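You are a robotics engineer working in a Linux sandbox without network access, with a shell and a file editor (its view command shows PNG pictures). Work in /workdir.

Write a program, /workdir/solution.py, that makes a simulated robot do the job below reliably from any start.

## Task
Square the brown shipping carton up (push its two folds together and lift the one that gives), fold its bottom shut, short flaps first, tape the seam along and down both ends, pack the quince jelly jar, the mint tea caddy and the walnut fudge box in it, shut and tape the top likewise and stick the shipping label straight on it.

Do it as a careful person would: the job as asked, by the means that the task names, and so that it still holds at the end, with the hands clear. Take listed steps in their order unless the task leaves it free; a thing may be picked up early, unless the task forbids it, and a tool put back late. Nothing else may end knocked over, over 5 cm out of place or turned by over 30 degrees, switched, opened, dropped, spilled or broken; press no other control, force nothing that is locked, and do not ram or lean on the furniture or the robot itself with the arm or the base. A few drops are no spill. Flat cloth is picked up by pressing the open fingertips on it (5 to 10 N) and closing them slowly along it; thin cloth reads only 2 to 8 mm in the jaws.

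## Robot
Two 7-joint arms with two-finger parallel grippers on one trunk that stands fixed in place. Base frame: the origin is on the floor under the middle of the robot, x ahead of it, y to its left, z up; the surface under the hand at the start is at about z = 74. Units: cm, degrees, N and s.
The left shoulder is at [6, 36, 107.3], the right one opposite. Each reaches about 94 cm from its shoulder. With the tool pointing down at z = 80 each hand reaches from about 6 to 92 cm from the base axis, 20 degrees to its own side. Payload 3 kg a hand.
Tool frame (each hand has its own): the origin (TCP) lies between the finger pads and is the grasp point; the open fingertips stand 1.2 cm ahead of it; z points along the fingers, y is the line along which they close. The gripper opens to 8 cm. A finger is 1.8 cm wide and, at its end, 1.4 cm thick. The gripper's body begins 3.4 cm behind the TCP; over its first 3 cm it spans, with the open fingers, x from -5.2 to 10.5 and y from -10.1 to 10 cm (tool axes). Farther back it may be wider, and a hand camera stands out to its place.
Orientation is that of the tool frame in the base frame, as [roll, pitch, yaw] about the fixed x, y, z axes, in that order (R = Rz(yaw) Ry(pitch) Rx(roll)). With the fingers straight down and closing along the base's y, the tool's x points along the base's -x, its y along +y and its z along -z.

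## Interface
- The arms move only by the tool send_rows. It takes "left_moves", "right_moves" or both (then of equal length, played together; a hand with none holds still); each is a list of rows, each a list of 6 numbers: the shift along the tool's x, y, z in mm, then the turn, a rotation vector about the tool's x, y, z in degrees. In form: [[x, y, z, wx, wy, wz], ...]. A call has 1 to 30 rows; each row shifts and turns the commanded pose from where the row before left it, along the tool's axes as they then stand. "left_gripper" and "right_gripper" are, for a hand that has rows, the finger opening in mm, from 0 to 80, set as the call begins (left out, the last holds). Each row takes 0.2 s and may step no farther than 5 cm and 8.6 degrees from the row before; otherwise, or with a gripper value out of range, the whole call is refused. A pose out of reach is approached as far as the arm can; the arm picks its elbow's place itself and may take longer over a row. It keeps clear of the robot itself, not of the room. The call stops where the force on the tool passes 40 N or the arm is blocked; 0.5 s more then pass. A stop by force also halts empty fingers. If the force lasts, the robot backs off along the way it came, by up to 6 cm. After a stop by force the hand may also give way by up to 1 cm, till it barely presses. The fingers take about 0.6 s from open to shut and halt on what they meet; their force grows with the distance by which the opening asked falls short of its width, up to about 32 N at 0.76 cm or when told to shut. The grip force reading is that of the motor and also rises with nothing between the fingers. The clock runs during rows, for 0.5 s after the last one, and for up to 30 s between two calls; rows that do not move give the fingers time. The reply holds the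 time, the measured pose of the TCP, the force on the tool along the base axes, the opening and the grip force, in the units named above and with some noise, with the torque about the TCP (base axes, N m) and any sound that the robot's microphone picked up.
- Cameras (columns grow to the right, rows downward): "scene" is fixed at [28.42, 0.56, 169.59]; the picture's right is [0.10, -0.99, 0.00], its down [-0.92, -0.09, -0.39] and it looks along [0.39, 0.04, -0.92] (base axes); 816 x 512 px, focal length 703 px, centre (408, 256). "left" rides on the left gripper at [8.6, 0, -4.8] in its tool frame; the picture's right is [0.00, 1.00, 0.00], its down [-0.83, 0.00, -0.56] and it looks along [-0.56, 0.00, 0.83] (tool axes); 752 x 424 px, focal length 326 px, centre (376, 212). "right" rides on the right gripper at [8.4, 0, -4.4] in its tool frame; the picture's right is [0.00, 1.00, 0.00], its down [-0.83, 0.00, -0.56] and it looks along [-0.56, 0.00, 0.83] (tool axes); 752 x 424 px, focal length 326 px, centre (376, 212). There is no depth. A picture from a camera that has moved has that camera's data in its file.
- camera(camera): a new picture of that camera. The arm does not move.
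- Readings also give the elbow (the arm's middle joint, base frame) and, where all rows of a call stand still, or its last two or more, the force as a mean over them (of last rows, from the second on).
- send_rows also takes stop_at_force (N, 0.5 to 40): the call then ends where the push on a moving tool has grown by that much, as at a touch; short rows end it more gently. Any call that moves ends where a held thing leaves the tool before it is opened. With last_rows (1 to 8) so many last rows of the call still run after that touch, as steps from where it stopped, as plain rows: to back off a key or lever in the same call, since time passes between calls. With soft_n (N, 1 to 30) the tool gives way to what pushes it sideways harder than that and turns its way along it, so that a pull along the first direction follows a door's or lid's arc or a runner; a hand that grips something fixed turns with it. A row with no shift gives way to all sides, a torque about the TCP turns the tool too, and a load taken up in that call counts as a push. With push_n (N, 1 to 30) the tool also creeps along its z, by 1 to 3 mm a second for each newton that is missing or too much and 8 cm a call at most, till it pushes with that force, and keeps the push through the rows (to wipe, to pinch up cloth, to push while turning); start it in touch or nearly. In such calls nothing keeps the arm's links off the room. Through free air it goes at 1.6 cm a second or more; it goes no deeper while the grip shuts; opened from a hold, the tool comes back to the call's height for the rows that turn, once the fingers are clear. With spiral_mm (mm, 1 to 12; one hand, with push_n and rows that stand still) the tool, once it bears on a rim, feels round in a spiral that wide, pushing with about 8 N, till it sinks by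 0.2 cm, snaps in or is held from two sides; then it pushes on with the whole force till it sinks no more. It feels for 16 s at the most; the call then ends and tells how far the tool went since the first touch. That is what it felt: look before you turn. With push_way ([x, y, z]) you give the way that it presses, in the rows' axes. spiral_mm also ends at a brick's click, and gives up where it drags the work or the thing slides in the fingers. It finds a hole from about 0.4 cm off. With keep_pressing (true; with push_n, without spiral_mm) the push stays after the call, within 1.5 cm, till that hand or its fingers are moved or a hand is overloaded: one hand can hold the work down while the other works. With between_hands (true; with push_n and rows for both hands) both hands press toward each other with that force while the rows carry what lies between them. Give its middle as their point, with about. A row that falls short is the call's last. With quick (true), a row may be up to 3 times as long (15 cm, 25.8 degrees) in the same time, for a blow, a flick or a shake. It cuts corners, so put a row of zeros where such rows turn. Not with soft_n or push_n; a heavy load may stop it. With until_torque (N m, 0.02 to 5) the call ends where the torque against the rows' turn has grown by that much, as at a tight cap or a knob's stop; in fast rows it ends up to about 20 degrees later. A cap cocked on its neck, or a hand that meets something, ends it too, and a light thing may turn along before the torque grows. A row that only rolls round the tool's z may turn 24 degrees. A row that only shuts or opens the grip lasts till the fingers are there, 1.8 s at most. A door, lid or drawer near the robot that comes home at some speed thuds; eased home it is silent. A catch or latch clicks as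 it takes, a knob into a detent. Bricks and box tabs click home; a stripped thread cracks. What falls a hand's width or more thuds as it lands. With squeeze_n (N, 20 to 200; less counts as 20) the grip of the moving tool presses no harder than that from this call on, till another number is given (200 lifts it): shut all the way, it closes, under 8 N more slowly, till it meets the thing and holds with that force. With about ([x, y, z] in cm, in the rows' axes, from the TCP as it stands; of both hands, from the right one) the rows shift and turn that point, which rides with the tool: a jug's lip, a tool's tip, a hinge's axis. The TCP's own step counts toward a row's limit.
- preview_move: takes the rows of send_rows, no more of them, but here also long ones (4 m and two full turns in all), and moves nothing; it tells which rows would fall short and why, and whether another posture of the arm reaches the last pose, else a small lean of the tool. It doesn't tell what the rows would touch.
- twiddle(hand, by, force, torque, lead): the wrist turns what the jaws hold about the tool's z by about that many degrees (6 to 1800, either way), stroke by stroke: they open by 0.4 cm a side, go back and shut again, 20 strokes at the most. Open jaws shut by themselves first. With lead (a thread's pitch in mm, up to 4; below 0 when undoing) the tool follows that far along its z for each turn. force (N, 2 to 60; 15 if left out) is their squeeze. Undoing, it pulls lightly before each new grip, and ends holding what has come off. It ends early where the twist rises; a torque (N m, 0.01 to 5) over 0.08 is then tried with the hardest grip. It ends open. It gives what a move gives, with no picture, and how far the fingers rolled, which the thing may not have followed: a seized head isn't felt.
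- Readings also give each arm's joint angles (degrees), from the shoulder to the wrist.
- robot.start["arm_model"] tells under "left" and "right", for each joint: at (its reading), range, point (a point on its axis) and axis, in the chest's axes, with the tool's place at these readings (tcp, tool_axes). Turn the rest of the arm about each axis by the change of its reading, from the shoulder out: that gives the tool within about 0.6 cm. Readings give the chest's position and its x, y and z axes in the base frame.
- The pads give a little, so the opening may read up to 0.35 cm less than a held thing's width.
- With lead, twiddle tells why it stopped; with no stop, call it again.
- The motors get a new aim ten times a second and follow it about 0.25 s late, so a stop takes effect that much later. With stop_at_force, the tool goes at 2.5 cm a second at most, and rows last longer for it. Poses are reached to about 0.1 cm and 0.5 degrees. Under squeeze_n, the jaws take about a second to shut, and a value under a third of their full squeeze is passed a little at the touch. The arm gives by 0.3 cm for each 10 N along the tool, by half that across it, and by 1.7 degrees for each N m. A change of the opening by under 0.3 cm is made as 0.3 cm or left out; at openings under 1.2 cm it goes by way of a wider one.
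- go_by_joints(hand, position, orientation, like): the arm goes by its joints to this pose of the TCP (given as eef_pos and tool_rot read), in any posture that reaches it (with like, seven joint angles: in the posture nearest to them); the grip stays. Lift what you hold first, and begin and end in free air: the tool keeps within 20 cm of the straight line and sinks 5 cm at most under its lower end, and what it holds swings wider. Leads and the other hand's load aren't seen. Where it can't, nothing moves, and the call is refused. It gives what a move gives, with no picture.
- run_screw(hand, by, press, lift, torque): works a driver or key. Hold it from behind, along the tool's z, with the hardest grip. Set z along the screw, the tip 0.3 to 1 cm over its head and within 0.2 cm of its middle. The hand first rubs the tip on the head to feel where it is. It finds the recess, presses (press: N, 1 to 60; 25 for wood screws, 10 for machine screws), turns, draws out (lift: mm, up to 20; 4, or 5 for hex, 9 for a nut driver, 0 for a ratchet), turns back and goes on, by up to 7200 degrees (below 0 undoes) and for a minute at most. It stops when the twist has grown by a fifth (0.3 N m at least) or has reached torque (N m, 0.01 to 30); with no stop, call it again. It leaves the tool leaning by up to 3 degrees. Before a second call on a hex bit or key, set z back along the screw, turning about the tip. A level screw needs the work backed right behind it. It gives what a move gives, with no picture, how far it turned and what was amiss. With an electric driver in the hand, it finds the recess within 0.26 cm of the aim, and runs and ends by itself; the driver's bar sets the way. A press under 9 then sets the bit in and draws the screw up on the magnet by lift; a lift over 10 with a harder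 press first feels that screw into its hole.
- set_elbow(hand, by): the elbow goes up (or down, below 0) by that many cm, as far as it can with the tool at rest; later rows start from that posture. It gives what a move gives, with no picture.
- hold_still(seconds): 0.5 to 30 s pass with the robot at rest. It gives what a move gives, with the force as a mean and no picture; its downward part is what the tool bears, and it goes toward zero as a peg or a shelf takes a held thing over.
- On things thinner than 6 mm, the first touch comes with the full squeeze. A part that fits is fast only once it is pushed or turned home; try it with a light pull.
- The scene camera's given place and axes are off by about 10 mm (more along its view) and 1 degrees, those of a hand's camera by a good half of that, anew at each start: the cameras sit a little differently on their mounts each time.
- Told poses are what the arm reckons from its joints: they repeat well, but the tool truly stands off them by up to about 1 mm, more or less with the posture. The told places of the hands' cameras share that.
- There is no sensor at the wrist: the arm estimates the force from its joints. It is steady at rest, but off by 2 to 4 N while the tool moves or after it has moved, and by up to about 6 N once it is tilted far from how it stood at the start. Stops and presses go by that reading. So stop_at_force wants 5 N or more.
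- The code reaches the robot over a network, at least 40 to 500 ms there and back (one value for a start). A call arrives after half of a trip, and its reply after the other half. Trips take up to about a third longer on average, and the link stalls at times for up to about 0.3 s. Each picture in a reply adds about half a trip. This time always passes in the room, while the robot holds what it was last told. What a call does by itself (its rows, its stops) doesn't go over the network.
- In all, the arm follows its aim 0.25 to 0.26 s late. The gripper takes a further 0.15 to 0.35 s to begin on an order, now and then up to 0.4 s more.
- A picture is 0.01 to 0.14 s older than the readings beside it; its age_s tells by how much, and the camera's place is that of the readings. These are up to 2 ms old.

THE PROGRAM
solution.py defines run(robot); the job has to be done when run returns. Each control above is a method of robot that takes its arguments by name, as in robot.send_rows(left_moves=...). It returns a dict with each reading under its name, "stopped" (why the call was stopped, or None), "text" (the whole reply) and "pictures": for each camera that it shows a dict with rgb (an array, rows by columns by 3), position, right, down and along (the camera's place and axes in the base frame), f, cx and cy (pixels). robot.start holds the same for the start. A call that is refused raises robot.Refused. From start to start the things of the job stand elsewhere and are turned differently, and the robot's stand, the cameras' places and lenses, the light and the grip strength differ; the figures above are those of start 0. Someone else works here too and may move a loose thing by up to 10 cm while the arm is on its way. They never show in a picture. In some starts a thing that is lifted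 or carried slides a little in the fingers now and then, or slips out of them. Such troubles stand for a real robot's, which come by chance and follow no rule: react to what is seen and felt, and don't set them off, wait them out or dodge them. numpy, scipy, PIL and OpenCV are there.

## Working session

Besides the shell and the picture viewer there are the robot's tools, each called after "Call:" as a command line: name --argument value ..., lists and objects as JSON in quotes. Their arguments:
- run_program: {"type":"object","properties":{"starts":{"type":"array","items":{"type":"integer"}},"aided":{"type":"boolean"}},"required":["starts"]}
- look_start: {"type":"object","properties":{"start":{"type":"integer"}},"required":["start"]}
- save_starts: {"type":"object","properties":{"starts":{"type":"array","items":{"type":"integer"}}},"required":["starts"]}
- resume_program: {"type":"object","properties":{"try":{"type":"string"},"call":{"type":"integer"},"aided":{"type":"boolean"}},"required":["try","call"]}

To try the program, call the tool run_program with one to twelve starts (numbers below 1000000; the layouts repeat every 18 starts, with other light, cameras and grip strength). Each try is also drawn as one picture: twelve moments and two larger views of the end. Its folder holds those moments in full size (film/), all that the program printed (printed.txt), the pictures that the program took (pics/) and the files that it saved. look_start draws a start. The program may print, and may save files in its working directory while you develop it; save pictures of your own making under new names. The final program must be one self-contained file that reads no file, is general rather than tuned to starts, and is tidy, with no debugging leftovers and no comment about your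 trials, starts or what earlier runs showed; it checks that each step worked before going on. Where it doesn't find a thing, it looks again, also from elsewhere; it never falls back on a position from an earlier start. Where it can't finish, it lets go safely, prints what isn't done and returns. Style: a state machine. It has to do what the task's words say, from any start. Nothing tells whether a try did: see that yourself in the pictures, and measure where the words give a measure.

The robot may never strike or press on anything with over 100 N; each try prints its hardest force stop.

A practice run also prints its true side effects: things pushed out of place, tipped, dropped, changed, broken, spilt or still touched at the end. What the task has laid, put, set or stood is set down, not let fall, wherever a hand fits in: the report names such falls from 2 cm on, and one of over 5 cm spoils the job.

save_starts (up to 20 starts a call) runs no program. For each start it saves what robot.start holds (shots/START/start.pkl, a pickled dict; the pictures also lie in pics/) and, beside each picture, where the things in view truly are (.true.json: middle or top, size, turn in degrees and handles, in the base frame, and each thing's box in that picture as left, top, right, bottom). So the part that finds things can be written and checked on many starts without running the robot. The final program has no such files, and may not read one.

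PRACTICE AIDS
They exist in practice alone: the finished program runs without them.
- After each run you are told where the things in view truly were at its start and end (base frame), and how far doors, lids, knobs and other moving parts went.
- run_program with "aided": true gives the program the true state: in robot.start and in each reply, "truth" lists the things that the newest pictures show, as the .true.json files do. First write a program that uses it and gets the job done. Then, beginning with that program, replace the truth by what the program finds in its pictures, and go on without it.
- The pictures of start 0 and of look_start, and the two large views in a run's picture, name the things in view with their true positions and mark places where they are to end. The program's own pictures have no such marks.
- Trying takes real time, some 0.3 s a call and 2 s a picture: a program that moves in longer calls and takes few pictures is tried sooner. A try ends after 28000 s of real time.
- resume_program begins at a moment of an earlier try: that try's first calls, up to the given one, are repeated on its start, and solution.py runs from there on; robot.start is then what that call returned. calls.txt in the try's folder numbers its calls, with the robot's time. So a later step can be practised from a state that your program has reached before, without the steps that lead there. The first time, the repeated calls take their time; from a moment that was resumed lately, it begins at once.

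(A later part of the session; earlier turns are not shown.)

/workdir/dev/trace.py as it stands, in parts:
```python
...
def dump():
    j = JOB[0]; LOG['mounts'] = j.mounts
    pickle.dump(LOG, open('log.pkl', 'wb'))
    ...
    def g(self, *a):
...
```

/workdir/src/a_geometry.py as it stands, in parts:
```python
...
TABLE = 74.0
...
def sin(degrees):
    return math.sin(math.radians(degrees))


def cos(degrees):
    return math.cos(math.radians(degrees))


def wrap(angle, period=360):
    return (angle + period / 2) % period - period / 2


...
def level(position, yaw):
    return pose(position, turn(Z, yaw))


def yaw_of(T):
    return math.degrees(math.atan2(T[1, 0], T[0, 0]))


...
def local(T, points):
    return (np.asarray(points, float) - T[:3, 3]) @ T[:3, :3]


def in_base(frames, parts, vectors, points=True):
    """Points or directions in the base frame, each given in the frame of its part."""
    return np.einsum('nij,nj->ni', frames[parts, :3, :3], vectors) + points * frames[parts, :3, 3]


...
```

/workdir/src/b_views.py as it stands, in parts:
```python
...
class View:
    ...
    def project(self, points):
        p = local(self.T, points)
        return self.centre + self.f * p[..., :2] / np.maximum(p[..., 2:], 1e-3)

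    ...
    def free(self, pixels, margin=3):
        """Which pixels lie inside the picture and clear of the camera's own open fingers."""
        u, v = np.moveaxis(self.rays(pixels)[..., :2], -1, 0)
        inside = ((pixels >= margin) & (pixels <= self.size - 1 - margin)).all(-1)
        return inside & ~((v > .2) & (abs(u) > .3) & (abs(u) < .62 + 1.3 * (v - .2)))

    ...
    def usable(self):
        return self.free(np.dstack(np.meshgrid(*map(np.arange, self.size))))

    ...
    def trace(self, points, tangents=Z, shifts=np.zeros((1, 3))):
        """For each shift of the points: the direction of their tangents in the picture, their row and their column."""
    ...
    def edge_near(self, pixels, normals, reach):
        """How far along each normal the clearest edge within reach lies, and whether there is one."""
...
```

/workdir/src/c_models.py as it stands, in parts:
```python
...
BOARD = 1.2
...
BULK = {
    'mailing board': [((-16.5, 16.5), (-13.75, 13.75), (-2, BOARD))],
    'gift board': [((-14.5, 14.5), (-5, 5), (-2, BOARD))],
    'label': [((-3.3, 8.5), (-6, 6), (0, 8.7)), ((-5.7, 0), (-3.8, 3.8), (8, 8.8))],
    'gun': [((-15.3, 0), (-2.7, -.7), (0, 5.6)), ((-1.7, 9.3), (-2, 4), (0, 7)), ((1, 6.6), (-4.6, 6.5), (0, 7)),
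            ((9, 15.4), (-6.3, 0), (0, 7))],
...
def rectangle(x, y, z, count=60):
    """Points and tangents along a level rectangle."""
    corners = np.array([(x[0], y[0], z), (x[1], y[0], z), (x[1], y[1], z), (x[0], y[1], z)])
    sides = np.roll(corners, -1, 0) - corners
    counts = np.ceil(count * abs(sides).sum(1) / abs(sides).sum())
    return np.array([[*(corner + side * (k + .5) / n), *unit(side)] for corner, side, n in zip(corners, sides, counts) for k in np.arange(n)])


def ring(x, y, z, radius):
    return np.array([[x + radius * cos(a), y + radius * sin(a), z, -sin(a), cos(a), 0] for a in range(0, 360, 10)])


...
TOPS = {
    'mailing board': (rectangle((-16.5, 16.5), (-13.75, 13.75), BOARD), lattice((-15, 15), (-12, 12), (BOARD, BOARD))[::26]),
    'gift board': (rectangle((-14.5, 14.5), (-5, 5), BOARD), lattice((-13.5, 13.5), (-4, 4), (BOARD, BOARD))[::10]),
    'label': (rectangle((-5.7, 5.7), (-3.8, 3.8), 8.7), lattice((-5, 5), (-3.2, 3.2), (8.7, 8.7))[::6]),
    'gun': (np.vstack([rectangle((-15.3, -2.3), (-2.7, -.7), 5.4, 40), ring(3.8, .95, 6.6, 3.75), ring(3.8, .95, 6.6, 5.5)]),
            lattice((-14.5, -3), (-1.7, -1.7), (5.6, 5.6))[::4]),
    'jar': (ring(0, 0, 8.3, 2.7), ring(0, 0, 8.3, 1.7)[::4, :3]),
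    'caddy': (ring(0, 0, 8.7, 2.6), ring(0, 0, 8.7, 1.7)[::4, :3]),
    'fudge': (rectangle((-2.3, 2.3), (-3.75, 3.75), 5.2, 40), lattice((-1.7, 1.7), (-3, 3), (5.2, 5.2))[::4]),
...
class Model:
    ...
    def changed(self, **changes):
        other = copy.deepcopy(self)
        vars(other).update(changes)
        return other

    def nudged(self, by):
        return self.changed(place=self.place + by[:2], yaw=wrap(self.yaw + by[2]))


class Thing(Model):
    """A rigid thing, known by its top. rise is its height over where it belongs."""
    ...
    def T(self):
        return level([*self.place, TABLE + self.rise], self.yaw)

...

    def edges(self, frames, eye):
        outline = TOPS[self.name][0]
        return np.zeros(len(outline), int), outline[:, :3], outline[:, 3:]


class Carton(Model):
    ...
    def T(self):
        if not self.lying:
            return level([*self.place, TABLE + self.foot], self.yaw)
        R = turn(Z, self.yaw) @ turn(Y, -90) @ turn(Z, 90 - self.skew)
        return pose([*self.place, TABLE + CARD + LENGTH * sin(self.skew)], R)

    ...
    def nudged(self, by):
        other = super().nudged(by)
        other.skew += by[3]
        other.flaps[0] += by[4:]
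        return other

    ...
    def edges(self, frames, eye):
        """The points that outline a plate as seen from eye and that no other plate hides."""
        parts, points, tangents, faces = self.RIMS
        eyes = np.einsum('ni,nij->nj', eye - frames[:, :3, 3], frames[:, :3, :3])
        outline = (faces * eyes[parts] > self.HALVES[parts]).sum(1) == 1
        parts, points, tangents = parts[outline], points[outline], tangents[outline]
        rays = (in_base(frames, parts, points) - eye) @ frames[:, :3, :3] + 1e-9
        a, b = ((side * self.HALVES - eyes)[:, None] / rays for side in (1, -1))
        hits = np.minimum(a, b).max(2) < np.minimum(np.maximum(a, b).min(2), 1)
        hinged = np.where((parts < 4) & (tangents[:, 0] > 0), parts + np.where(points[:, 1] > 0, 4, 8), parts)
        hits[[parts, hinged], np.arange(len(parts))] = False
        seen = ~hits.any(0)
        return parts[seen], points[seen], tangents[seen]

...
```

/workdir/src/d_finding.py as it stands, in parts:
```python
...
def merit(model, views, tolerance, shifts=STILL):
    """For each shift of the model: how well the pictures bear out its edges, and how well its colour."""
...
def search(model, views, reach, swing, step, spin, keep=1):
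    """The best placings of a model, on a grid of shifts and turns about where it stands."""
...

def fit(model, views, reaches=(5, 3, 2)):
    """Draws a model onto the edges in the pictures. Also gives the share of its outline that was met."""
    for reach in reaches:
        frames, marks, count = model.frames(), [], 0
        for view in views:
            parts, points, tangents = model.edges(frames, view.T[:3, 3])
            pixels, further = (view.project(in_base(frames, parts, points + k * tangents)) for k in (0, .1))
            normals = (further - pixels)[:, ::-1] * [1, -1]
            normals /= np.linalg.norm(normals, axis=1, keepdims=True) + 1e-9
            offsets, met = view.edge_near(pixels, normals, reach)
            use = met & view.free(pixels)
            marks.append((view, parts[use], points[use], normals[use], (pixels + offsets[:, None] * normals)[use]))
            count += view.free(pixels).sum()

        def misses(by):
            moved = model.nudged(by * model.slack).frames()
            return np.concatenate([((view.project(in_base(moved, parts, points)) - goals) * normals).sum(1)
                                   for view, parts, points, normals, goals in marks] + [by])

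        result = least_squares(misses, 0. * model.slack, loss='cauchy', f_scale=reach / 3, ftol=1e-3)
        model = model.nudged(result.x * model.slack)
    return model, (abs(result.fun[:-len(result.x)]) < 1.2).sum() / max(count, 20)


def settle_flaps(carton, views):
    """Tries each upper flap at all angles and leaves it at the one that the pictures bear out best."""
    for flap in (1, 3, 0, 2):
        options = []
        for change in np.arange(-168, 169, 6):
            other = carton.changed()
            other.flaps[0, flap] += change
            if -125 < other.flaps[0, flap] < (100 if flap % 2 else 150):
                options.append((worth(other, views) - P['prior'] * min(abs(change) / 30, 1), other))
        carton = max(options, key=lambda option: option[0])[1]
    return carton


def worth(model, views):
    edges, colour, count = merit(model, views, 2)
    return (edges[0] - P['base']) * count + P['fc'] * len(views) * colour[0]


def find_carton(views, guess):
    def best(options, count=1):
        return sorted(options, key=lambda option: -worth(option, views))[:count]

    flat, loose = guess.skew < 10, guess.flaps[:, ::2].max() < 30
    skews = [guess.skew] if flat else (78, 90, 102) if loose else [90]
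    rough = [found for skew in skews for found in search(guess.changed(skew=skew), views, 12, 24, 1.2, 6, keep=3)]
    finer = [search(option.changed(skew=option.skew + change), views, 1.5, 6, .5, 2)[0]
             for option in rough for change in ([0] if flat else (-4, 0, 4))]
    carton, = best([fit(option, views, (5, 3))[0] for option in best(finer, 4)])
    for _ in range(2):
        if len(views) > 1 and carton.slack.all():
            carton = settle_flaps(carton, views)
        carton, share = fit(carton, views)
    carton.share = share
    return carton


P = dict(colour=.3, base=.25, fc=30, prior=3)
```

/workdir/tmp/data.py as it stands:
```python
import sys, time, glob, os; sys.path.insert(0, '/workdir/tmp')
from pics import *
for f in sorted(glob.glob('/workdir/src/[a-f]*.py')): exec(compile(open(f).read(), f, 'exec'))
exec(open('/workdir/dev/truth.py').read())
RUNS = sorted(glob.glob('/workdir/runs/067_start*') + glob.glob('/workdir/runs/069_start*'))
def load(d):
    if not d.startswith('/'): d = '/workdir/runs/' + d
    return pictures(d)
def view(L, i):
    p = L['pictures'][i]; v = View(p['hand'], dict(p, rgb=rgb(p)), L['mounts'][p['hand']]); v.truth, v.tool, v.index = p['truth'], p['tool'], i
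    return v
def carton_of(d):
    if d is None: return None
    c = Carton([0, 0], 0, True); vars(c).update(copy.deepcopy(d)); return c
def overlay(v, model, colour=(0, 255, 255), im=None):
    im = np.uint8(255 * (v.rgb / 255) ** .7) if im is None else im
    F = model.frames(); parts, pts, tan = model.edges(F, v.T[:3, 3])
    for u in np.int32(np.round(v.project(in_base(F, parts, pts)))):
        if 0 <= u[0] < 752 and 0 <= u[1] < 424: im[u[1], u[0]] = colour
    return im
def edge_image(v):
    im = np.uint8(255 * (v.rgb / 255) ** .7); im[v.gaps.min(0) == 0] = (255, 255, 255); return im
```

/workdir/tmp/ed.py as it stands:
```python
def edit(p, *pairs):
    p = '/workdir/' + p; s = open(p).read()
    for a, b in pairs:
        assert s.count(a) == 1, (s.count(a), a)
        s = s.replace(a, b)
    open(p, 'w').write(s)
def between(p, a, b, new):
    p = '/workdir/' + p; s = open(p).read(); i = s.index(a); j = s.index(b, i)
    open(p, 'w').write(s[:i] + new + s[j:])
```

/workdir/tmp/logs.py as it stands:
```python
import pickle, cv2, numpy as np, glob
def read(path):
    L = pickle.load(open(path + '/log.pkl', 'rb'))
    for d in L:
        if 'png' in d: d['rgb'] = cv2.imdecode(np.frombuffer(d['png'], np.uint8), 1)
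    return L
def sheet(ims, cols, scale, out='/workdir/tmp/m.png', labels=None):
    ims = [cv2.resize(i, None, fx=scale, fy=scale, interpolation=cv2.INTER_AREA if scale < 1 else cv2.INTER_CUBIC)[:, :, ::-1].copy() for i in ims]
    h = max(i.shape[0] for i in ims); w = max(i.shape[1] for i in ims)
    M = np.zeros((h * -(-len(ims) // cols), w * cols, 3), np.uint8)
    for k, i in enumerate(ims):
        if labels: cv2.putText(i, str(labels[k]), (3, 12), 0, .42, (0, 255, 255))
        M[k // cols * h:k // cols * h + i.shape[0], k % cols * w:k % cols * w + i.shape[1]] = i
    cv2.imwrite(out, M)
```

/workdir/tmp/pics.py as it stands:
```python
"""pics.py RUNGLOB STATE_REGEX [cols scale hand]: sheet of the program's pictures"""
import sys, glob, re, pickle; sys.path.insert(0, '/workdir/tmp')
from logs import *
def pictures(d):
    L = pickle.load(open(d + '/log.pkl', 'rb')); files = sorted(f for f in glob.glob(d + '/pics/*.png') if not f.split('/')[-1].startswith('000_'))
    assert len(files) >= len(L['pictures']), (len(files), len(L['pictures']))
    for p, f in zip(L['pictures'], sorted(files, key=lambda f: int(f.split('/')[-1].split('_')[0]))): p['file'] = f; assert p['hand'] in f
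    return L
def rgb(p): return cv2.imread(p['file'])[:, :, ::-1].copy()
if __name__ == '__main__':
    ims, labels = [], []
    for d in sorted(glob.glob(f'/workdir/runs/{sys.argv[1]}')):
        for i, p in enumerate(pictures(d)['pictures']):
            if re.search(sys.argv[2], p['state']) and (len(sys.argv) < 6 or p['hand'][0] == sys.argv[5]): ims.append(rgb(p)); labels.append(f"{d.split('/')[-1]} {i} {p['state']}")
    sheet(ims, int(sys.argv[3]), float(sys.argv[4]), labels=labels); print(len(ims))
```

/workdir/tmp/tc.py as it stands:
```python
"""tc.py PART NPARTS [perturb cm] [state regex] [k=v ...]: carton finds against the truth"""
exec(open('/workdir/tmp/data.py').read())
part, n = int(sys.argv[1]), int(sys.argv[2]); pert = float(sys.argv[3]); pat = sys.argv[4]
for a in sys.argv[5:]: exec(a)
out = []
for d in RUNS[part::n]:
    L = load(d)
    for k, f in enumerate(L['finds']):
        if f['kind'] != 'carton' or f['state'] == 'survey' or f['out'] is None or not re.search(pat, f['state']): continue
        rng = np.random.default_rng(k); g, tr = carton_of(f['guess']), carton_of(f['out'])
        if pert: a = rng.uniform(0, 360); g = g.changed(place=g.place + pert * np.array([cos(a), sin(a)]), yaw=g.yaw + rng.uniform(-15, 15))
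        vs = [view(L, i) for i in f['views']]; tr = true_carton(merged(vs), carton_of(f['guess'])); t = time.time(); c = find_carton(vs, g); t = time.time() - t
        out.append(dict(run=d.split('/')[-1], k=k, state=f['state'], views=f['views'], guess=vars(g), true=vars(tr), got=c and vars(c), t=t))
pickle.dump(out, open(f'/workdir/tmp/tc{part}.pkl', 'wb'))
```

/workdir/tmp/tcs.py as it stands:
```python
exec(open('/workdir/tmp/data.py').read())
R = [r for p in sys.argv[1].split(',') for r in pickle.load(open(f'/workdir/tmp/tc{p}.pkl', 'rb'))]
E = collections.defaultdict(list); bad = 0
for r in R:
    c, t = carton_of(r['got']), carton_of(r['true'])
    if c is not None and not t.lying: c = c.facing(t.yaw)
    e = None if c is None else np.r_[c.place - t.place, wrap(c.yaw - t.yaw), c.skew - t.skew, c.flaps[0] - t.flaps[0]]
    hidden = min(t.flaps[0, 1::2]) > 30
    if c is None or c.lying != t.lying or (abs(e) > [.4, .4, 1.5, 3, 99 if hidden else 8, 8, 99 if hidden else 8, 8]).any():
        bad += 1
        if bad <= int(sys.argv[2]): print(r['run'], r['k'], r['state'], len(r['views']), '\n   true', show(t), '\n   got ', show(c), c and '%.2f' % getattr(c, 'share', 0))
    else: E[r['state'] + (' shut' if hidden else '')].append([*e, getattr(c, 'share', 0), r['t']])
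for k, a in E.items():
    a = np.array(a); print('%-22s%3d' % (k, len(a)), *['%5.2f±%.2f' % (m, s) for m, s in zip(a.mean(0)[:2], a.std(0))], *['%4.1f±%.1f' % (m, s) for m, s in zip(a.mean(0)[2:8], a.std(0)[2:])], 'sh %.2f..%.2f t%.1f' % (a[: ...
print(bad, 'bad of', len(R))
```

```bash
cd /workdir && cat > tmp/e.py <<'EOF'
exec(open('/workdir/tmp/ed.py').read())
edit('src/c_models.py', ("    def edges(self, frames, eye):\n        outline = TOPS", "    def edges(self, frames, eye, depth=1):\n        outline = TOPS"),
('''    def edges(self, frames, eye):
        """The points that outline a plate as seen from eye and that no other plate hides."""''', '''    def edges(self, frames, eye, depth=1):
        """The points that outline a plate as seen from eye and that no other plate hides, or with more depth, backs."""'''),
("np.minimum(np.maximum(a, b).min(2), 1)", "np.minimum(np.maximum(a, b).min(2), depth)"))
between('src/d_finding.py', "def fit(", "def settle_flaps", '''def sightings(model, view, reach, depth=1):
    """The model's edge points that are in view, the normals there, and where the picture has an edge near them, if it has."""
    frames = model.frames()
    parts, points, tangents = model.edges(frames, view.T[:3, 3], depth)
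    pixels, further = (view.project(in_base(frames, parts, points + k * tangents)) for k in (0, .1))
    normals = (further - pixels)[:, ::-1] * [1, -1]
    normals /= np.linalg.norm(normals, axis=1, keepdims=True) + 1e-9
    offsets, met = view.edge_near(pixels, normals, reach)
    return [column[view.free(pixels)] for column in (met, parts, points, normals, pixels + offsets[:, None] * normals)]


def fit(model, views, reaches=(5, 3, 2)):
    """Draws a model onto the edges in the pictures."""
    for reach in reaches:
        marks = [[column[met] for column in columns] for met, *columns in (sightings(model, view, reach) for view in views)]

        def misses(by):
            frames = model.nudged(by * model.slack).frames()
            return np.concatenate([((view.project(in_base(frames, parts, points)) - goals) * normals).sum(1)
                                   for view, (parts, points, normals, goals) in zip(views, marks)] + [by])

        model = model.nudged(least_squares(misses, 0. * model.slack, loss='cauchy', f_scale=reach / 3, ftol=1e-3).x * model.slack)
    return model


def borne_out(model, views):
    """The share of the model's outline that lies on edges in the pictures."""
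    frames, gaps, count = model.frames(), [], 0
    for view in views:
        parts, points, tangents = model.edges(frames, view.T[:3, 3], depth=9)
        spots = view.trace(in_base(frames, parts, points), in_base(frames, parts, tangents, False))
        gaps += list(view.gaps[spots][view.usable[spots[1:]]])
    return np.less(gaps, 2.2).sum() / max(len(gaps), 25)


''')
edit('src/d_finding.py', ("fit(option, views, (5, 3))[0] for", "fit(option, views, (5, 3)) for"), ("carton, share = fit(carton, views)", "carton = fit(carton, views)"),
 ("carton.share = share", "carton.share = borne_out(carton, views); carton.colour = merit(carton, views, 2)[1][0]"))
edit('tmp/tc.py', ("        vs = [view", "        if 'WRONG' in globals():\n            if k % 3: continue\n            g = [g.changed(lying=not g.lying, skew=90.), g.changed(yaw=g.yaw + 90), g.changed(place=g.place + [17, 9]), g.changed(lying=True, skew=2. if g.skew > 10 else 90., yaw=0, flaps=0 * g.flaps, taped=[False, False])][k // 3 % 4]\n        vs = [view"))
EOF
python3 tmp/e.py; export OMP_NUM_THREADS=1 OPENBLAS_NUM_THREADS=1; time (python3 tmp/tc.py 0 2 10 . & python3 tmp/tc.py 1 2 0 . WRONG=1; wait); python3 tmp/tcs.py 0 12;  python3 - <<'EOF'
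import pickle, numpy as np
for p in (0,1):
    R=pickle.load(open(f'/workdir/tmp/tc{p}.pkl','rb'))
    for n in (1,2):
        a=np.array([(r['got']['share'],r['got']['colour']) for r in R if len(r['views'])==n]); print(p,n,len(a),np.round(np.percentile(a,(0,2,10,50,90,98,100),axis=0).T,2).tolist())
print(sorted([(round(r['got']['share'],2),round(r['got']['colour'],2),r['state'],r['k']//3%4,len(r['views'])) for r in R])[-12:])
EOF
```

```text
lay_out                16  0.01±0.05  0.05±0.07  0.1±0.1  0.0±0.0  0.0±0.0  0.0±0.0  0.0±0.0  0.0±0.0 sh 0.66..0.77 t0.6
check_square            7  0.05±0.04 -0.03±0.06  0.1±0.1  0.1±0.1 -0.5±0.6  0.0±0.0 -0.6±0.5 -0.7±0.5 sh 0.84..0.86 t1.3
fold_short_flaps       36  0.03±0.04 -0.05±0.08  0.1±0.1  0.1±0.2  0.1±0.6 -0.9±0.4 -0.0±0.9  0.2±1.0 sh 0.65..0.85 t1.5
fold_long_flaps        21  0.04±0.05 -0.03±0.07  0.0±0.2  0.1±0.2 -0.3±0.9 -0.9±0.8 -0.4±1.1 -0.9±0.6 sh 0.67..0.90 t1.3
fold_long_flaps shut   14 -0.00±0.07 -0.00±0.08  0.0±0.2  0.3±0.3 -1.4±2.0 -0.4±0.4 -1.2±1.8 -0.5±1.3 sh 0.73..0.95 t1.2
tape shut              14 -0.08±0.07  0.09±0.10  0.2±0.3  0.8±0.5 -1.8±1.6 -1.4±2.0 -2.0±3.3 -1.2±1.0 sh 0.72..0.96 t0.4
check_tape shut        14  0.05±0.05  0.01±0.10 -0.0±0.3  0.1±0.3 -0.7±0.9 -0.3±0.0 -1.0±1.5 -0.3±0.0 sh 0.72..0.96 t0.7
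stand_up                7  0.06±0.05 -0.04±0.05  0.1±0.1  0.0±0.1  0.0±0.0  0.0±0.0 -0.1±0.2  0.1±0.1 sh 0.88..0.95 t0.7
spread_flaps           21  0.02±0.05 -0.03±0.07  0.2±0.1 -0.0±0.2  0.1±0.9 -0.3±1.1  0.3±0.5 -0.6±0.7 sh 0.70..0.88 t1.3
put_gift               21  0.03±0.07 -0.08±0.09  0.2±0.1 -0.2±0.1  0.6±0.6  0.4±0.7 -0.3±1.1  0.8±1.4 sh 0.68..0.92 t0.4
check_gift             21  0.01±0.05 -0.03±0.05  0.2±0.1 -0.0±0.2  0.3±0.4  1.1±0.8 -0.1±0.5 -0.1±0.7 sh 0.74..0.87 t1.4
raise_flaps             7  0.01±0.03 -0.00±0.07  0.1±0.1  0.0±0.1  0.5±1.2 -0.7±0.5  0.2±0.3 -1.0±0.5 sh 0.71..0.79 t1.3
stick_label shut        7  0.02±0.08 -0.02±0.07  0.2±0.2 -0.0±0.2  0.0±0.0  0.0±0.0  0.0±0.0  0.0±0.0 sh 0.89..0.95 t0.4
smooth_label shut       7  0.05±0.07  0.00±0.08 -0.1±0.2  0.2±0.2  0.0±0.0  0.0±0.0  0.0±0.0  0.0±0.0 sh 0.91..0.96 t0.7
check_label shut        5  0.06±0.05  0.03±0.11 -0.1±0.1  0.1±0.2  0.0±0.0  0.0±0.0  0.0±0.0  0.0±0.0 sh 0.89..0.95 t0.6
0 bad of 218
0 1 42 [[0.68, 0.72, 0.77, 0.88, 0.93, 0.96, 0.96], [0.31, 0.34, 0.42, 0.82, 0.9, 0.91, 0.95]]
0 2 176 [[0.65, 0.67, 0.71, 0.8, 0.93, 0.95, 0.96], [0.12, 0.16, 0.41, 0.76, 0.93, 0.99, 0.99]]
1 1 7 [[0.23, 0.24, 0.24, 0.41, 0.46, 0.47, 0.48], [0.39, 0.4, 0.45, 0.63, 0.8, 0.82, 0.82]]
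1 2 53 [[0.08, 0.19, 0.2, 0.34, 0.48, 0.54, 0.73], [0.07, 0.08, 0.14, 0.42, 0.62, 0.73, 0.76]]
[(np.float64(0.45), np.float32(0.5), 'stick_label', 3, 1), (np.float64(0.46), np.float32(0.29), 'check_tape', 2, 2), (np.float64(0.47), np.float32(0.42), 'fold_short_flaps', 0, 2), (np.float64(0.47), np.float32(0.57), 'fold_long_flaps', 1, 2), (np.float64(0.48), np.float32(0.1), 'check_label', 0, 2), (np.float64(0.48), np.float32(0.37), 'lay_out', 3, 2), (np.float64(0.48), np.float32(0.63), 'tape', 2, 1), (np.float64(0.49), np.float32(0.07), 'check_label', 0, 2), (np.float64(0.5), np.float32(0.19), 'check_tape', 2, 2), (np.float64(0.51), np.float32(0.12), 'smooth_label', 0, 2), (np.float64(0.55), np.float32(0.13), 'check_tape', 2, 2), (np.float64(0.73), np.float32(0.52), 'check_tape', 2, 2)]
real	3m46.069s
user	4m35.502s
sys	0m3.926s
```

```bash
cd /workdir && cat > tmp/e.py <<'EOF'
exec(open('/workdir/tmp/ed.py').read())
edit('src/d_finding.py', ("P = dict(", '''def place_thing(guesses, views, reach, swing):
    """The best fit for a thing that may be as any of the guesses have it, if the pictures bear it out."""
    radius = np.linalg.norm(TOPS[guesses[0].name][0][:, :2], axis=1).max()
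    spin, swing = min(15, 75 / radius), swing * (radius > 3)
    rough = [found for guess in guesses for found in search(guess, views, reach, swing, min(1.3, radius / 3), spin, keep=4)]
    finer = [search(option, views, 1.3, spin * (radius > 3), .3, spin / 3)[0] for option in rough]
    thing, = best([fit(option, views) for option in best(finer, views, 4)], views)
    thing.share = borne_out(thing, views); thing.colour = merit(thing, views, 2)[1][0]
    return thing


def find_thing(name, views, guess=None):
    if guess is None:
        return place_thing([Thing(name, (72, 0), 0)], views, (26, 56), 90)
    return place_thing([Thing(name, guess[:3, 3], yaw_of(guess), rise) for rise in (0, -BOARD)], views, 13, 45)


P = dict('''), ('''    def best(options, count=1):
        return sorted(options, key=lambda option: -worth(option, views))[:count]

''', ''), ("def find_carton", '''def best(options, views, count=1):
    return sorted(options, key=lambda option: -worth(option, views))[:count]


def find_carton'''), ("best([fit(option, views, (5, 3)) for option in best(finer, 4)])", "best([fit(option, views, (5, 3)) for option in best(finer, views, 4)], views)"))
EOF
python3 tmp/e.py; cat > tmp/tt.py <<'EOF'
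exec(open('/workdir/tmp/data.py').read())
part, n = int(sys.argv[1]), int(sys.argv[2]); pert = float(sys.argv[3]); pat = sys.argv[4]
for a in sys.argv[5:]: exec(a)
out = []
for d in RUNS[part::n]:
    L = load(d); cache = {}
    for k, f in enumerate(L['finds']):
        if f['kind'] not in BULK or f['out'] is None or not re.search(pat, f['state'] + ' ' + f['kind']): continue
        if f['state'] != 'survey': cache = {}
        vs = [cache.setdefault(i, view(L, i)) for i in f['views']]; g = f['guess']; rng = np.random.default_rng(k)
        if pert and g is not None: a = rng.uniform(0, 360); g = level(g[:3, 3] + pert * np.array([cos(a), sin(a), 0]), yaw_of(g) + rng.uniform(-20, 20))
        t = time.time(); c = find_thing(f['kind'], vs, g); t = time.time() - t
        e = np.r_[local(f['out'], c.T[:3, 3]), wrap(c.yaw - yaw_of(f['out']), 360 if f['kind'] == 'gun' else 180) * (f['kind'] not in ('jar', 'caddy'))]
        out.append((d[-11:], k, f['kind'], f['state'], e, c.share, c.colour, t))
pickle.dump(out, open(f'/workdir/tmp/tt{part}.pkl', 'wb'))
EOF
cat > tmp/tts.py <<'EOF'
import pickle, sys, collections, numpy as np
E = collections.defaultdict(list)
for p in sys.argv[1].split(','):
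    for d, k, kind, st, e, sh, co, t in pickle.load(open(f'/workdir/tmp/tt{p}.pkl', 'rb')):
        if (abs(e) > [.5, .5, .1, 3]).any(): print('BAD', d, k, kind, st, np.round(e, 1), '%.2f %.2f' % (sh, co))
        else: E[kind + ' ' + st].append([*e, sh, co, t])
for k, a in sorted(E.items()):
    a = np.array(a); print('%-22s%3d' % (k, len(a)), *['%5.2f±%.2f' % (a[:, i].mean(), a[:, i].std()) for i in (0, 1, 3)], 'sh %.2f..%.2f col %.2f..%.2f t%.1f' % (a[:, 4].min(), a[:, 4].max(), a[:, 5].min(), a[:, 5].max(), a[:, 6].mean()))
EOF
export OMP_NUM_THREADS=1 OPENBLAS_NUM_THREADS=1; time (python3 tmp/tt.py 0 2 0 . & python3 tmp/tt.py 1 2 0 . ; wait); python3 tmp/tts.py 0,1
```

```text
BAD /067_start0 1 mailing board survey [ 3.3 31.2  0.  85.4] 0.43 0.60
BAD /067_start0 2 gift board survey [  2.5 -26.7   0.  -81.1] 0.45 0.79
BAD /067_start0 25 jar pick_gift [-0.1 -0.4 -1.2 -0. ] 0.97 0.82
BAD /067_start0 31 fudge pick_gift [ 0.1 -0.9 -1.2 -0.2] 0.95 0.72
BAD /067_start6 1 mailing board survey [-0.9 38.1  0.  89.1] 0.34 0.88
BAD /067_start6 2 gift board survey [-13.9  32.2   0.  -77.7] 0.47 0.85
BAD /067_start6 24 jar pick_gift [ 0.1  0.6 -1.2 -0. ] 0.97 0.97
BAD /067_start6 30 fudge pick_gift [ 0.2  0.8 -1.2  0. ] 0.98 0.87
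BAD 069_start19 1 mailing board survey [ -4.6  20.9   0.  -83.2] 0.39 0.34
BAD 069_start19 2 gift board survey [-10.3  32.2   0.  -85.5] 0.48 0.71
BAD 069_start19 24 jar pick_gift [-0.   0.5 -1.2  0. ] 1.00 0.91
BAD 069_start19 30 fudge pick_gift [ 0.2  0.7 -1.2  0.3] 0.95 0.99
BAD 069_start22 1 mailing board survey [-1.4 36.6  0.  87.4] 0.44 0.77
BAD 069_start22 2 gift board survey [-3.6 24.6  0.  81.8] 0.46 0.88
BAD 069_start22 24 jar pick_gift [ 0.1  0.7 -1.2 -0. ] 0.97 0.90
BAD 069_start22 28 caddy pick_gift [-0.1  0.2 -1.2 -0. ] 0.60 0.44
BAD 069_start25 1 mailing board survey [ 2.6 31.9  0.  85.4] 0.45 0.63
BAD 069_start25 2 gift board survey [-21.9  28.8   0.  -63.7] 0.47 0.81
BAD 069_start25 24 jar pick_gift [ 0.   0.5 -1.2 -0. ] 0.97 0.81
BAD 069_start25 30 fudge pick_gift [ 0.1  0.9 -1.2 -0. ] 0.98 0.96
BAD 069_start28 1 mailing board survey [ -0.9  32.1   0.  -87.7] 0.45 0.77
BAD 069_start28 2 gift board survey [ -9.6  23.4   0.  -85.4] 0.46 0.85
BAD 069_start28 25 jar pick_gift [ 0.1  0.4 -1.2  0. ] 0.97 0.98
BAD 069_start33 1 mailing board survey [ -3.9  21.3   0.  -85.3] 0.46 0.55
BAD 069_start33 2 gift board survey [ -2.5  26.2   0.  -76.9] 0.46 0.84
BAD 069_start33 25 jar pick_gift [ 0.1  0.7 -1.2  0. ] 0.97 0.97
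BAD 069_start33 31 fudge pick_gift [ 0.1  0.9 -1.2 -0. ] 0.98 0.98
BAD /067_start2 1 mailing board survey [-2.3 30.2  0.   6.8] 0.54 0.25
BAD /067_start2 2 gift board survey [ 16.8 -30.4   0.  -67.8] 0.49 0.76
BAD /067_start9 1 mailing board survey [ -2.1  37.8   0.  -89.4] 0.43 0.73
BAD /067_start9 2 gift board survey [-11.8  24.3   0.  -80.1] 0.46 0.86
BAD /067_start9 24 jar pick_gift [-0.1  0.5 -1.2 -0. ] 0.97 0.95
BAD 069_start21 1 mailing board survey [ -7.7  31.9   0.  -78.7] 0.48 0.49
BAD 069_start21 2 gift board survey [-4.5 25.2  0.  84.7] 0.45 0.72
BAD 069_start21 24 jar pick_gift [ 0.1  0.4 -1.2 -0. ] 1.00 0.96
BAD 069_start21 30 fudge pick_gift [ 0.3  0.7 -1.2  0.3] 0.98 0.98
BAD 069_start21 31 fudge pick_gift [ 0.1  0.5 -1.2  1.7] 0.93 0.64
BAD 069_start23 1 mailing board survey [ 4.2 27.8  0.  -3. ] 0.60 0.26
BAD 069_start23 2 gift board survey [-1.3 33.9  0.  84.4] 0.48 0.78
BAD 069_start23 24 jar pick_gift [ 0.2  0.4 -1.2  0. ] 0.97 0.99
BAD 069_start26 1 mailing board survey [ 2.8 29.5  0.  -1.2] 0.61 0.35
BAD 069_start26 2 gift board survey [  7.1 -32.7   0.   85.2] 0.47 0.82
BAD 069_start26 24 jar pick_gift [ 0.  -0.5 -1.2 -0. ] 1.00 0.85
BAD 069_start26 30 fudge pick_gift [ 0.3 -0.7 -1.2  0.1] 0.98 1.00
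BAD 069_start32 1 mailing board survey [ 0.6 28.8  0.   2.9] 0.55 0.36
BAD 069_start32 2 gift board survey [ -7.6  34.5   0.  -88.4] 0.48 0.75
BAD 069_start32 25 jar pick_gift [ 0.1  0.5 -1.2  0. ] 0.94 0.99
BAD 069_start32 31 fudge pick_gift [ 0.2  0.7 -1.2  0.2] 0.98 1.00
BAD 069_start35 1 mailing board survey [  0.1  32.3   0.  -88.1] 0.46 0.76
BAD 069_start35 2 gift board survey [  1.6 -32.1   0.  -79. ] 0.48 0.88
BAD 069_start35 24 jar pick_gift [ 0.1 -0.4 -1.2 -0. ] 0.92 0.89
caddy pick_gift        14  0.04±0.10 -0.03±0.06  0.00±0.00 sh 0.86..1.00 col 0.97..1.00 t0.2
caddy survey           14  0.02±0.14 -0.02±0.07  0.00±0.00 sh 0.79..0.96 col 0.59..0.87 t0.3
fudge pick_gift         6  0.02±0.06  0.01±0.07 -0.20±0.40 sh 0.90..1.00 col 0.50..0.92 t0.2
fudge survey           14  0.01±0.11 -0.01±0.06  0.05±0.29 sh 0.78..0.96 col 0.41..0.85 t0.8
gun survey             14 -0.04±0.12 -0.12±0.12  0.41±0.35 sh 0.88..0.95 col 0.13..0.58 t4.4
gun take_gun           26 -0.02±0.10 -0.02±0.10  0.38±0.55 sh 0.85..0.98 col 0.10..0.73 t0.2
jar survey             14  0.02±0.15 -0.01±0.08  0.00±0.00 sh 0.71..0.89 col 0.45..0.79 t0.3
label survey           14 -0.00±0.12 -0.07±0.11 -0.06±0.43 sh 0.86..0.97 col 0.25..0.77 t1.3
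label take_label       13 -0.00±0.08  0.04±0.10 -0.09±0.34 sh 0.48..1.00 col 0.10..0.93 t0.2
real	1m58.563s
user	3m51.904s
sys	0m1.667s
```

```bash
cd /workdir && cat > tmp/dims.py <<'EOF'
exec(open('/workdir/tmp/data.py').read())
S = collections.defaultdict(list)
for d in RUNS:
    L = load(d)
    for f in L['finds']:
        name = f['kind']
        if name not in BULK or f['out'] is None: continue
        vs = [view(L, i) for i in f['views']]; m = Thing(name, f['out'][:3, 3], yaw_of(f['out'])); m = fit(m, vs, (3, 2))
        marks = [[c[met] for c in cols] for met, *cols in (sightings(m, v, 3) for v in vs)]
        def misses(p):
            F = m.nudged(p[:3]).frames()
            return np.concatenate([((v.project(in_base(F, a, b * [1 + p[3], 1 + p[4], 1] + [0, 0, p[5] * (len(vs) > 1)])) - g) * n).sum(1) for v, (a, b, n, g) in zip(vs, marks)] + [p * .05])
        p = least_squares(misses, np.zeros(6), loss='cauchy', f_scale=.7).x
        S[name, len(vs) > 1].append(p[3:])
for k, a in sorted(S.items()): a = np.array(a); print(k, np.round(np.median(a, 0), 3), np.round(a.std(0), 3))
EOF
python3 tmp/dims.py
```

```text
('caddy', False) [-0.017 -0.015  0.   ] [0.022 0.007 0.   ]
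('caddy', True) [-0.006 -0.009 -0.102] [1.128 1.135 0.053]
('fudge', False) [-0.006 -0.006  0.   ] [0.009 0.005 0.   ]
('fudge', True) [ 0.026  0.015 -0.04 ] [0.013 0.006 0.063]
('gift board', True) [ 0.002  0.005 -0.084] [0.003 0.005 0.075]
('gun', False) [-0.005 -0.002  0.   ] [0.006 0.006 0.   ]
('gun', True) [-0.005 -0.002  0.057] [0.004 0.005 0.071]
('jar', False) [0.011 0.015 0.   ] [0.888 0.907 0.   ]
('jar', True) [-0.043 -0.049 -0.093] [0.166 0.162 0.051]
('label', False) [0.025 0.021 0.   ] [0.006 0.006 0.   ]
('label', True) [0.024 0.02  0.114] [0.006 0.007 0.068]
('mailing board', True) [ 0.001  0.    -0.002] [0.003 0.003 0.079]
```

```bash
cd /workdir && cat > tmp/e.py <<'EOF'
exec(open('/workdir/tmp/ed.py').read())
edit('src/d_finding.py', ("(edges[0] - P['base']) * count + P['fc'] * len(views) * colour[0]", "(edges[0] - P['base'] + P['fc'] * colour[0]) * count"), ("fc=30", "fc=.12"), ("colour=.3", "colour=.12"),
 ("yaw_of(guess), rise) for rise in (0, -BOARD)]", "yaw_of(guess), guess[2, 3] - TABLE)]"))
edit('src/c_models.py', ("rectangle((-5.7, 5.7), (-3.8, 3.8), 8.7)", "rectangle((-5.8, 5.8), (-3.85, 3.85), 8.8)"), ("(ring(0, 0, 8.3, 2.7),", "(ring(0, 0, 8.25, 2.6),"), ("(ring(0, 0, 8.7, 2.6),", "(ring(0, 0, 8.6, 2.58),"))
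EOF
python3 tmp/e.py; export OMP_NUM_THREADS=1 OPENBLAS_NUM_THREADS=1; time (python3 tmp/tt.py 0 2 0 . & python3 tmp/tt.py 1 2 0 . ; wait); python3 tmp/tts.py 0,1;  python3 tmp/pics.py '06[79]*' take_label 5 .45
```

```text
BAD /067_start0 1 mailing board survey [-1.8 28.7  0.  -2.5] 0.48 0.39
BAD /067_start0 2 gift board survey [  2.5 -26.6   0.  -81.1] 0.45 0.77
BAD /067_start6 1 mailing board survey [-5.1 31.5  0.  -0.2] 0.50 0.49
BAD 069_start19 1 mailing board survey [-8.4 28.6  0.   6.4] 0.54 0.03
BAD 069_start19 2 gift board survey [-10.3  32.2   0.  -85.5] 0.48 0.71
BAD 069_start22 1 mailing board survey [-4.3 30.2  0.  -4. ] 0.47 0.47
BAD 069_start25 1 mailing board survey [ 8.5 38.   0.  -7. ] 0.56 0.29
BAD 069_start28 1 mailing board survey [-3.3 29.3  0.   1.8] 0.48 0.52
BAD 069_start28 2 gift board survey [ -9.6  23.4   0.  -85.4] 0.46 0.85
BAD 069_start33 1 mailing board survey [-7.5 23.2  0.   5. ] 0.60 0.25
BAD /067_start2 1 mailing board survey [-2.3 30.2  0.   6.8] 0.54 0.25
BAD /067_start9 1 mailing board survey [ 3.1 40.3  0.  -1.9] 0.49 0.42
BAD /067_start9 2 gift board survey [-11.8  24.3   0.  -80.1] 0.46 0.86
BAD 069_start21 1 mailing board survey [-3.7 39.2  0.   9.3] 0.57 0.25
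BAD 069_start23 1 mailing board survey [ 4.2 27.8  0.  -3. ] 0.60 0.26
BAD 069_start26 1 mailing board survey [ 2.7 27.3  0.  -0.4] 0.62 0.23
BAD 069_start26 2 gift board survey [  7.7 -25.1   0.   85.9] 0.47 0.80
BAD 069_start32 1 mailing board survey [ 0.6 28.8  0.   2.9] 0.55 0.36
BAD 069_start35 1 mailing board survey [-4.4 29.2  0.   2.2] 0.62 0.46
BAD 069_start35 2 gift board survey [  1.6 -32.1   0.  -79. ] 0.48 0.88
caddy pick_gift        15  0.00±0.06 -0.02±0.06  0.00±0.00 sh 0.56..1.00 col 0.33..1.00 t0.2
caddy survey           14  0.00±0.11 -0.02±0.05  0.00±0.00 sh 0.80..0.97 col 0.59..0.87 t0.3
fudge pick_gift        15  0.01±0.06  0.00±0.06 -0.06±0.35 sh 0.90..1.00 col 0.50..0.92 t0.2
fudge survey           14  0.01±0.11 -0.01±0.06  0.05±0.29 sh 0.78..0.96 col 0.41..0.85 t0.8
gift board survey       8  0.05±0.11  0.01±0.05  0.08±0.31 sh 0.80..0.85 col -0.01..0.08 t3.0
gun survey             14 -0.05±0.12 -0.12±0.12  0.41±0.34 sh 0.88..0.95 col 0.13..0.58 t4.5
gun take_gun           26 -0.02±0.10 -0.01±0.08  0.32±0.51 sh 0.87..0.98 col 0.10..0.73 t0.2
jar pick_gift          13  0.02±0.07 -0.07±0.14  0.00±0.00 sh 0.78..0.97 col 0.81..0.99 t0.2
jar survey             14  0.01±0.13 -0.01±0.06  0.00±0.00 sh 0.83..0.96 col 0.47..0.79 t0.3
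label survey           14  0.02±0.11 -0.03±0.11 -0.09±0.37 sh 0.94..0.98 col 0.23..0.77 t1.3
label take_label       13  0.05±0.08  0.01±0.09 -0.05±0.36 sh 0.95..1.00 col 0.01..0.93 t0.2
13
real	2m0.520s
user	3m55.716s
sys	0m1.612s
```

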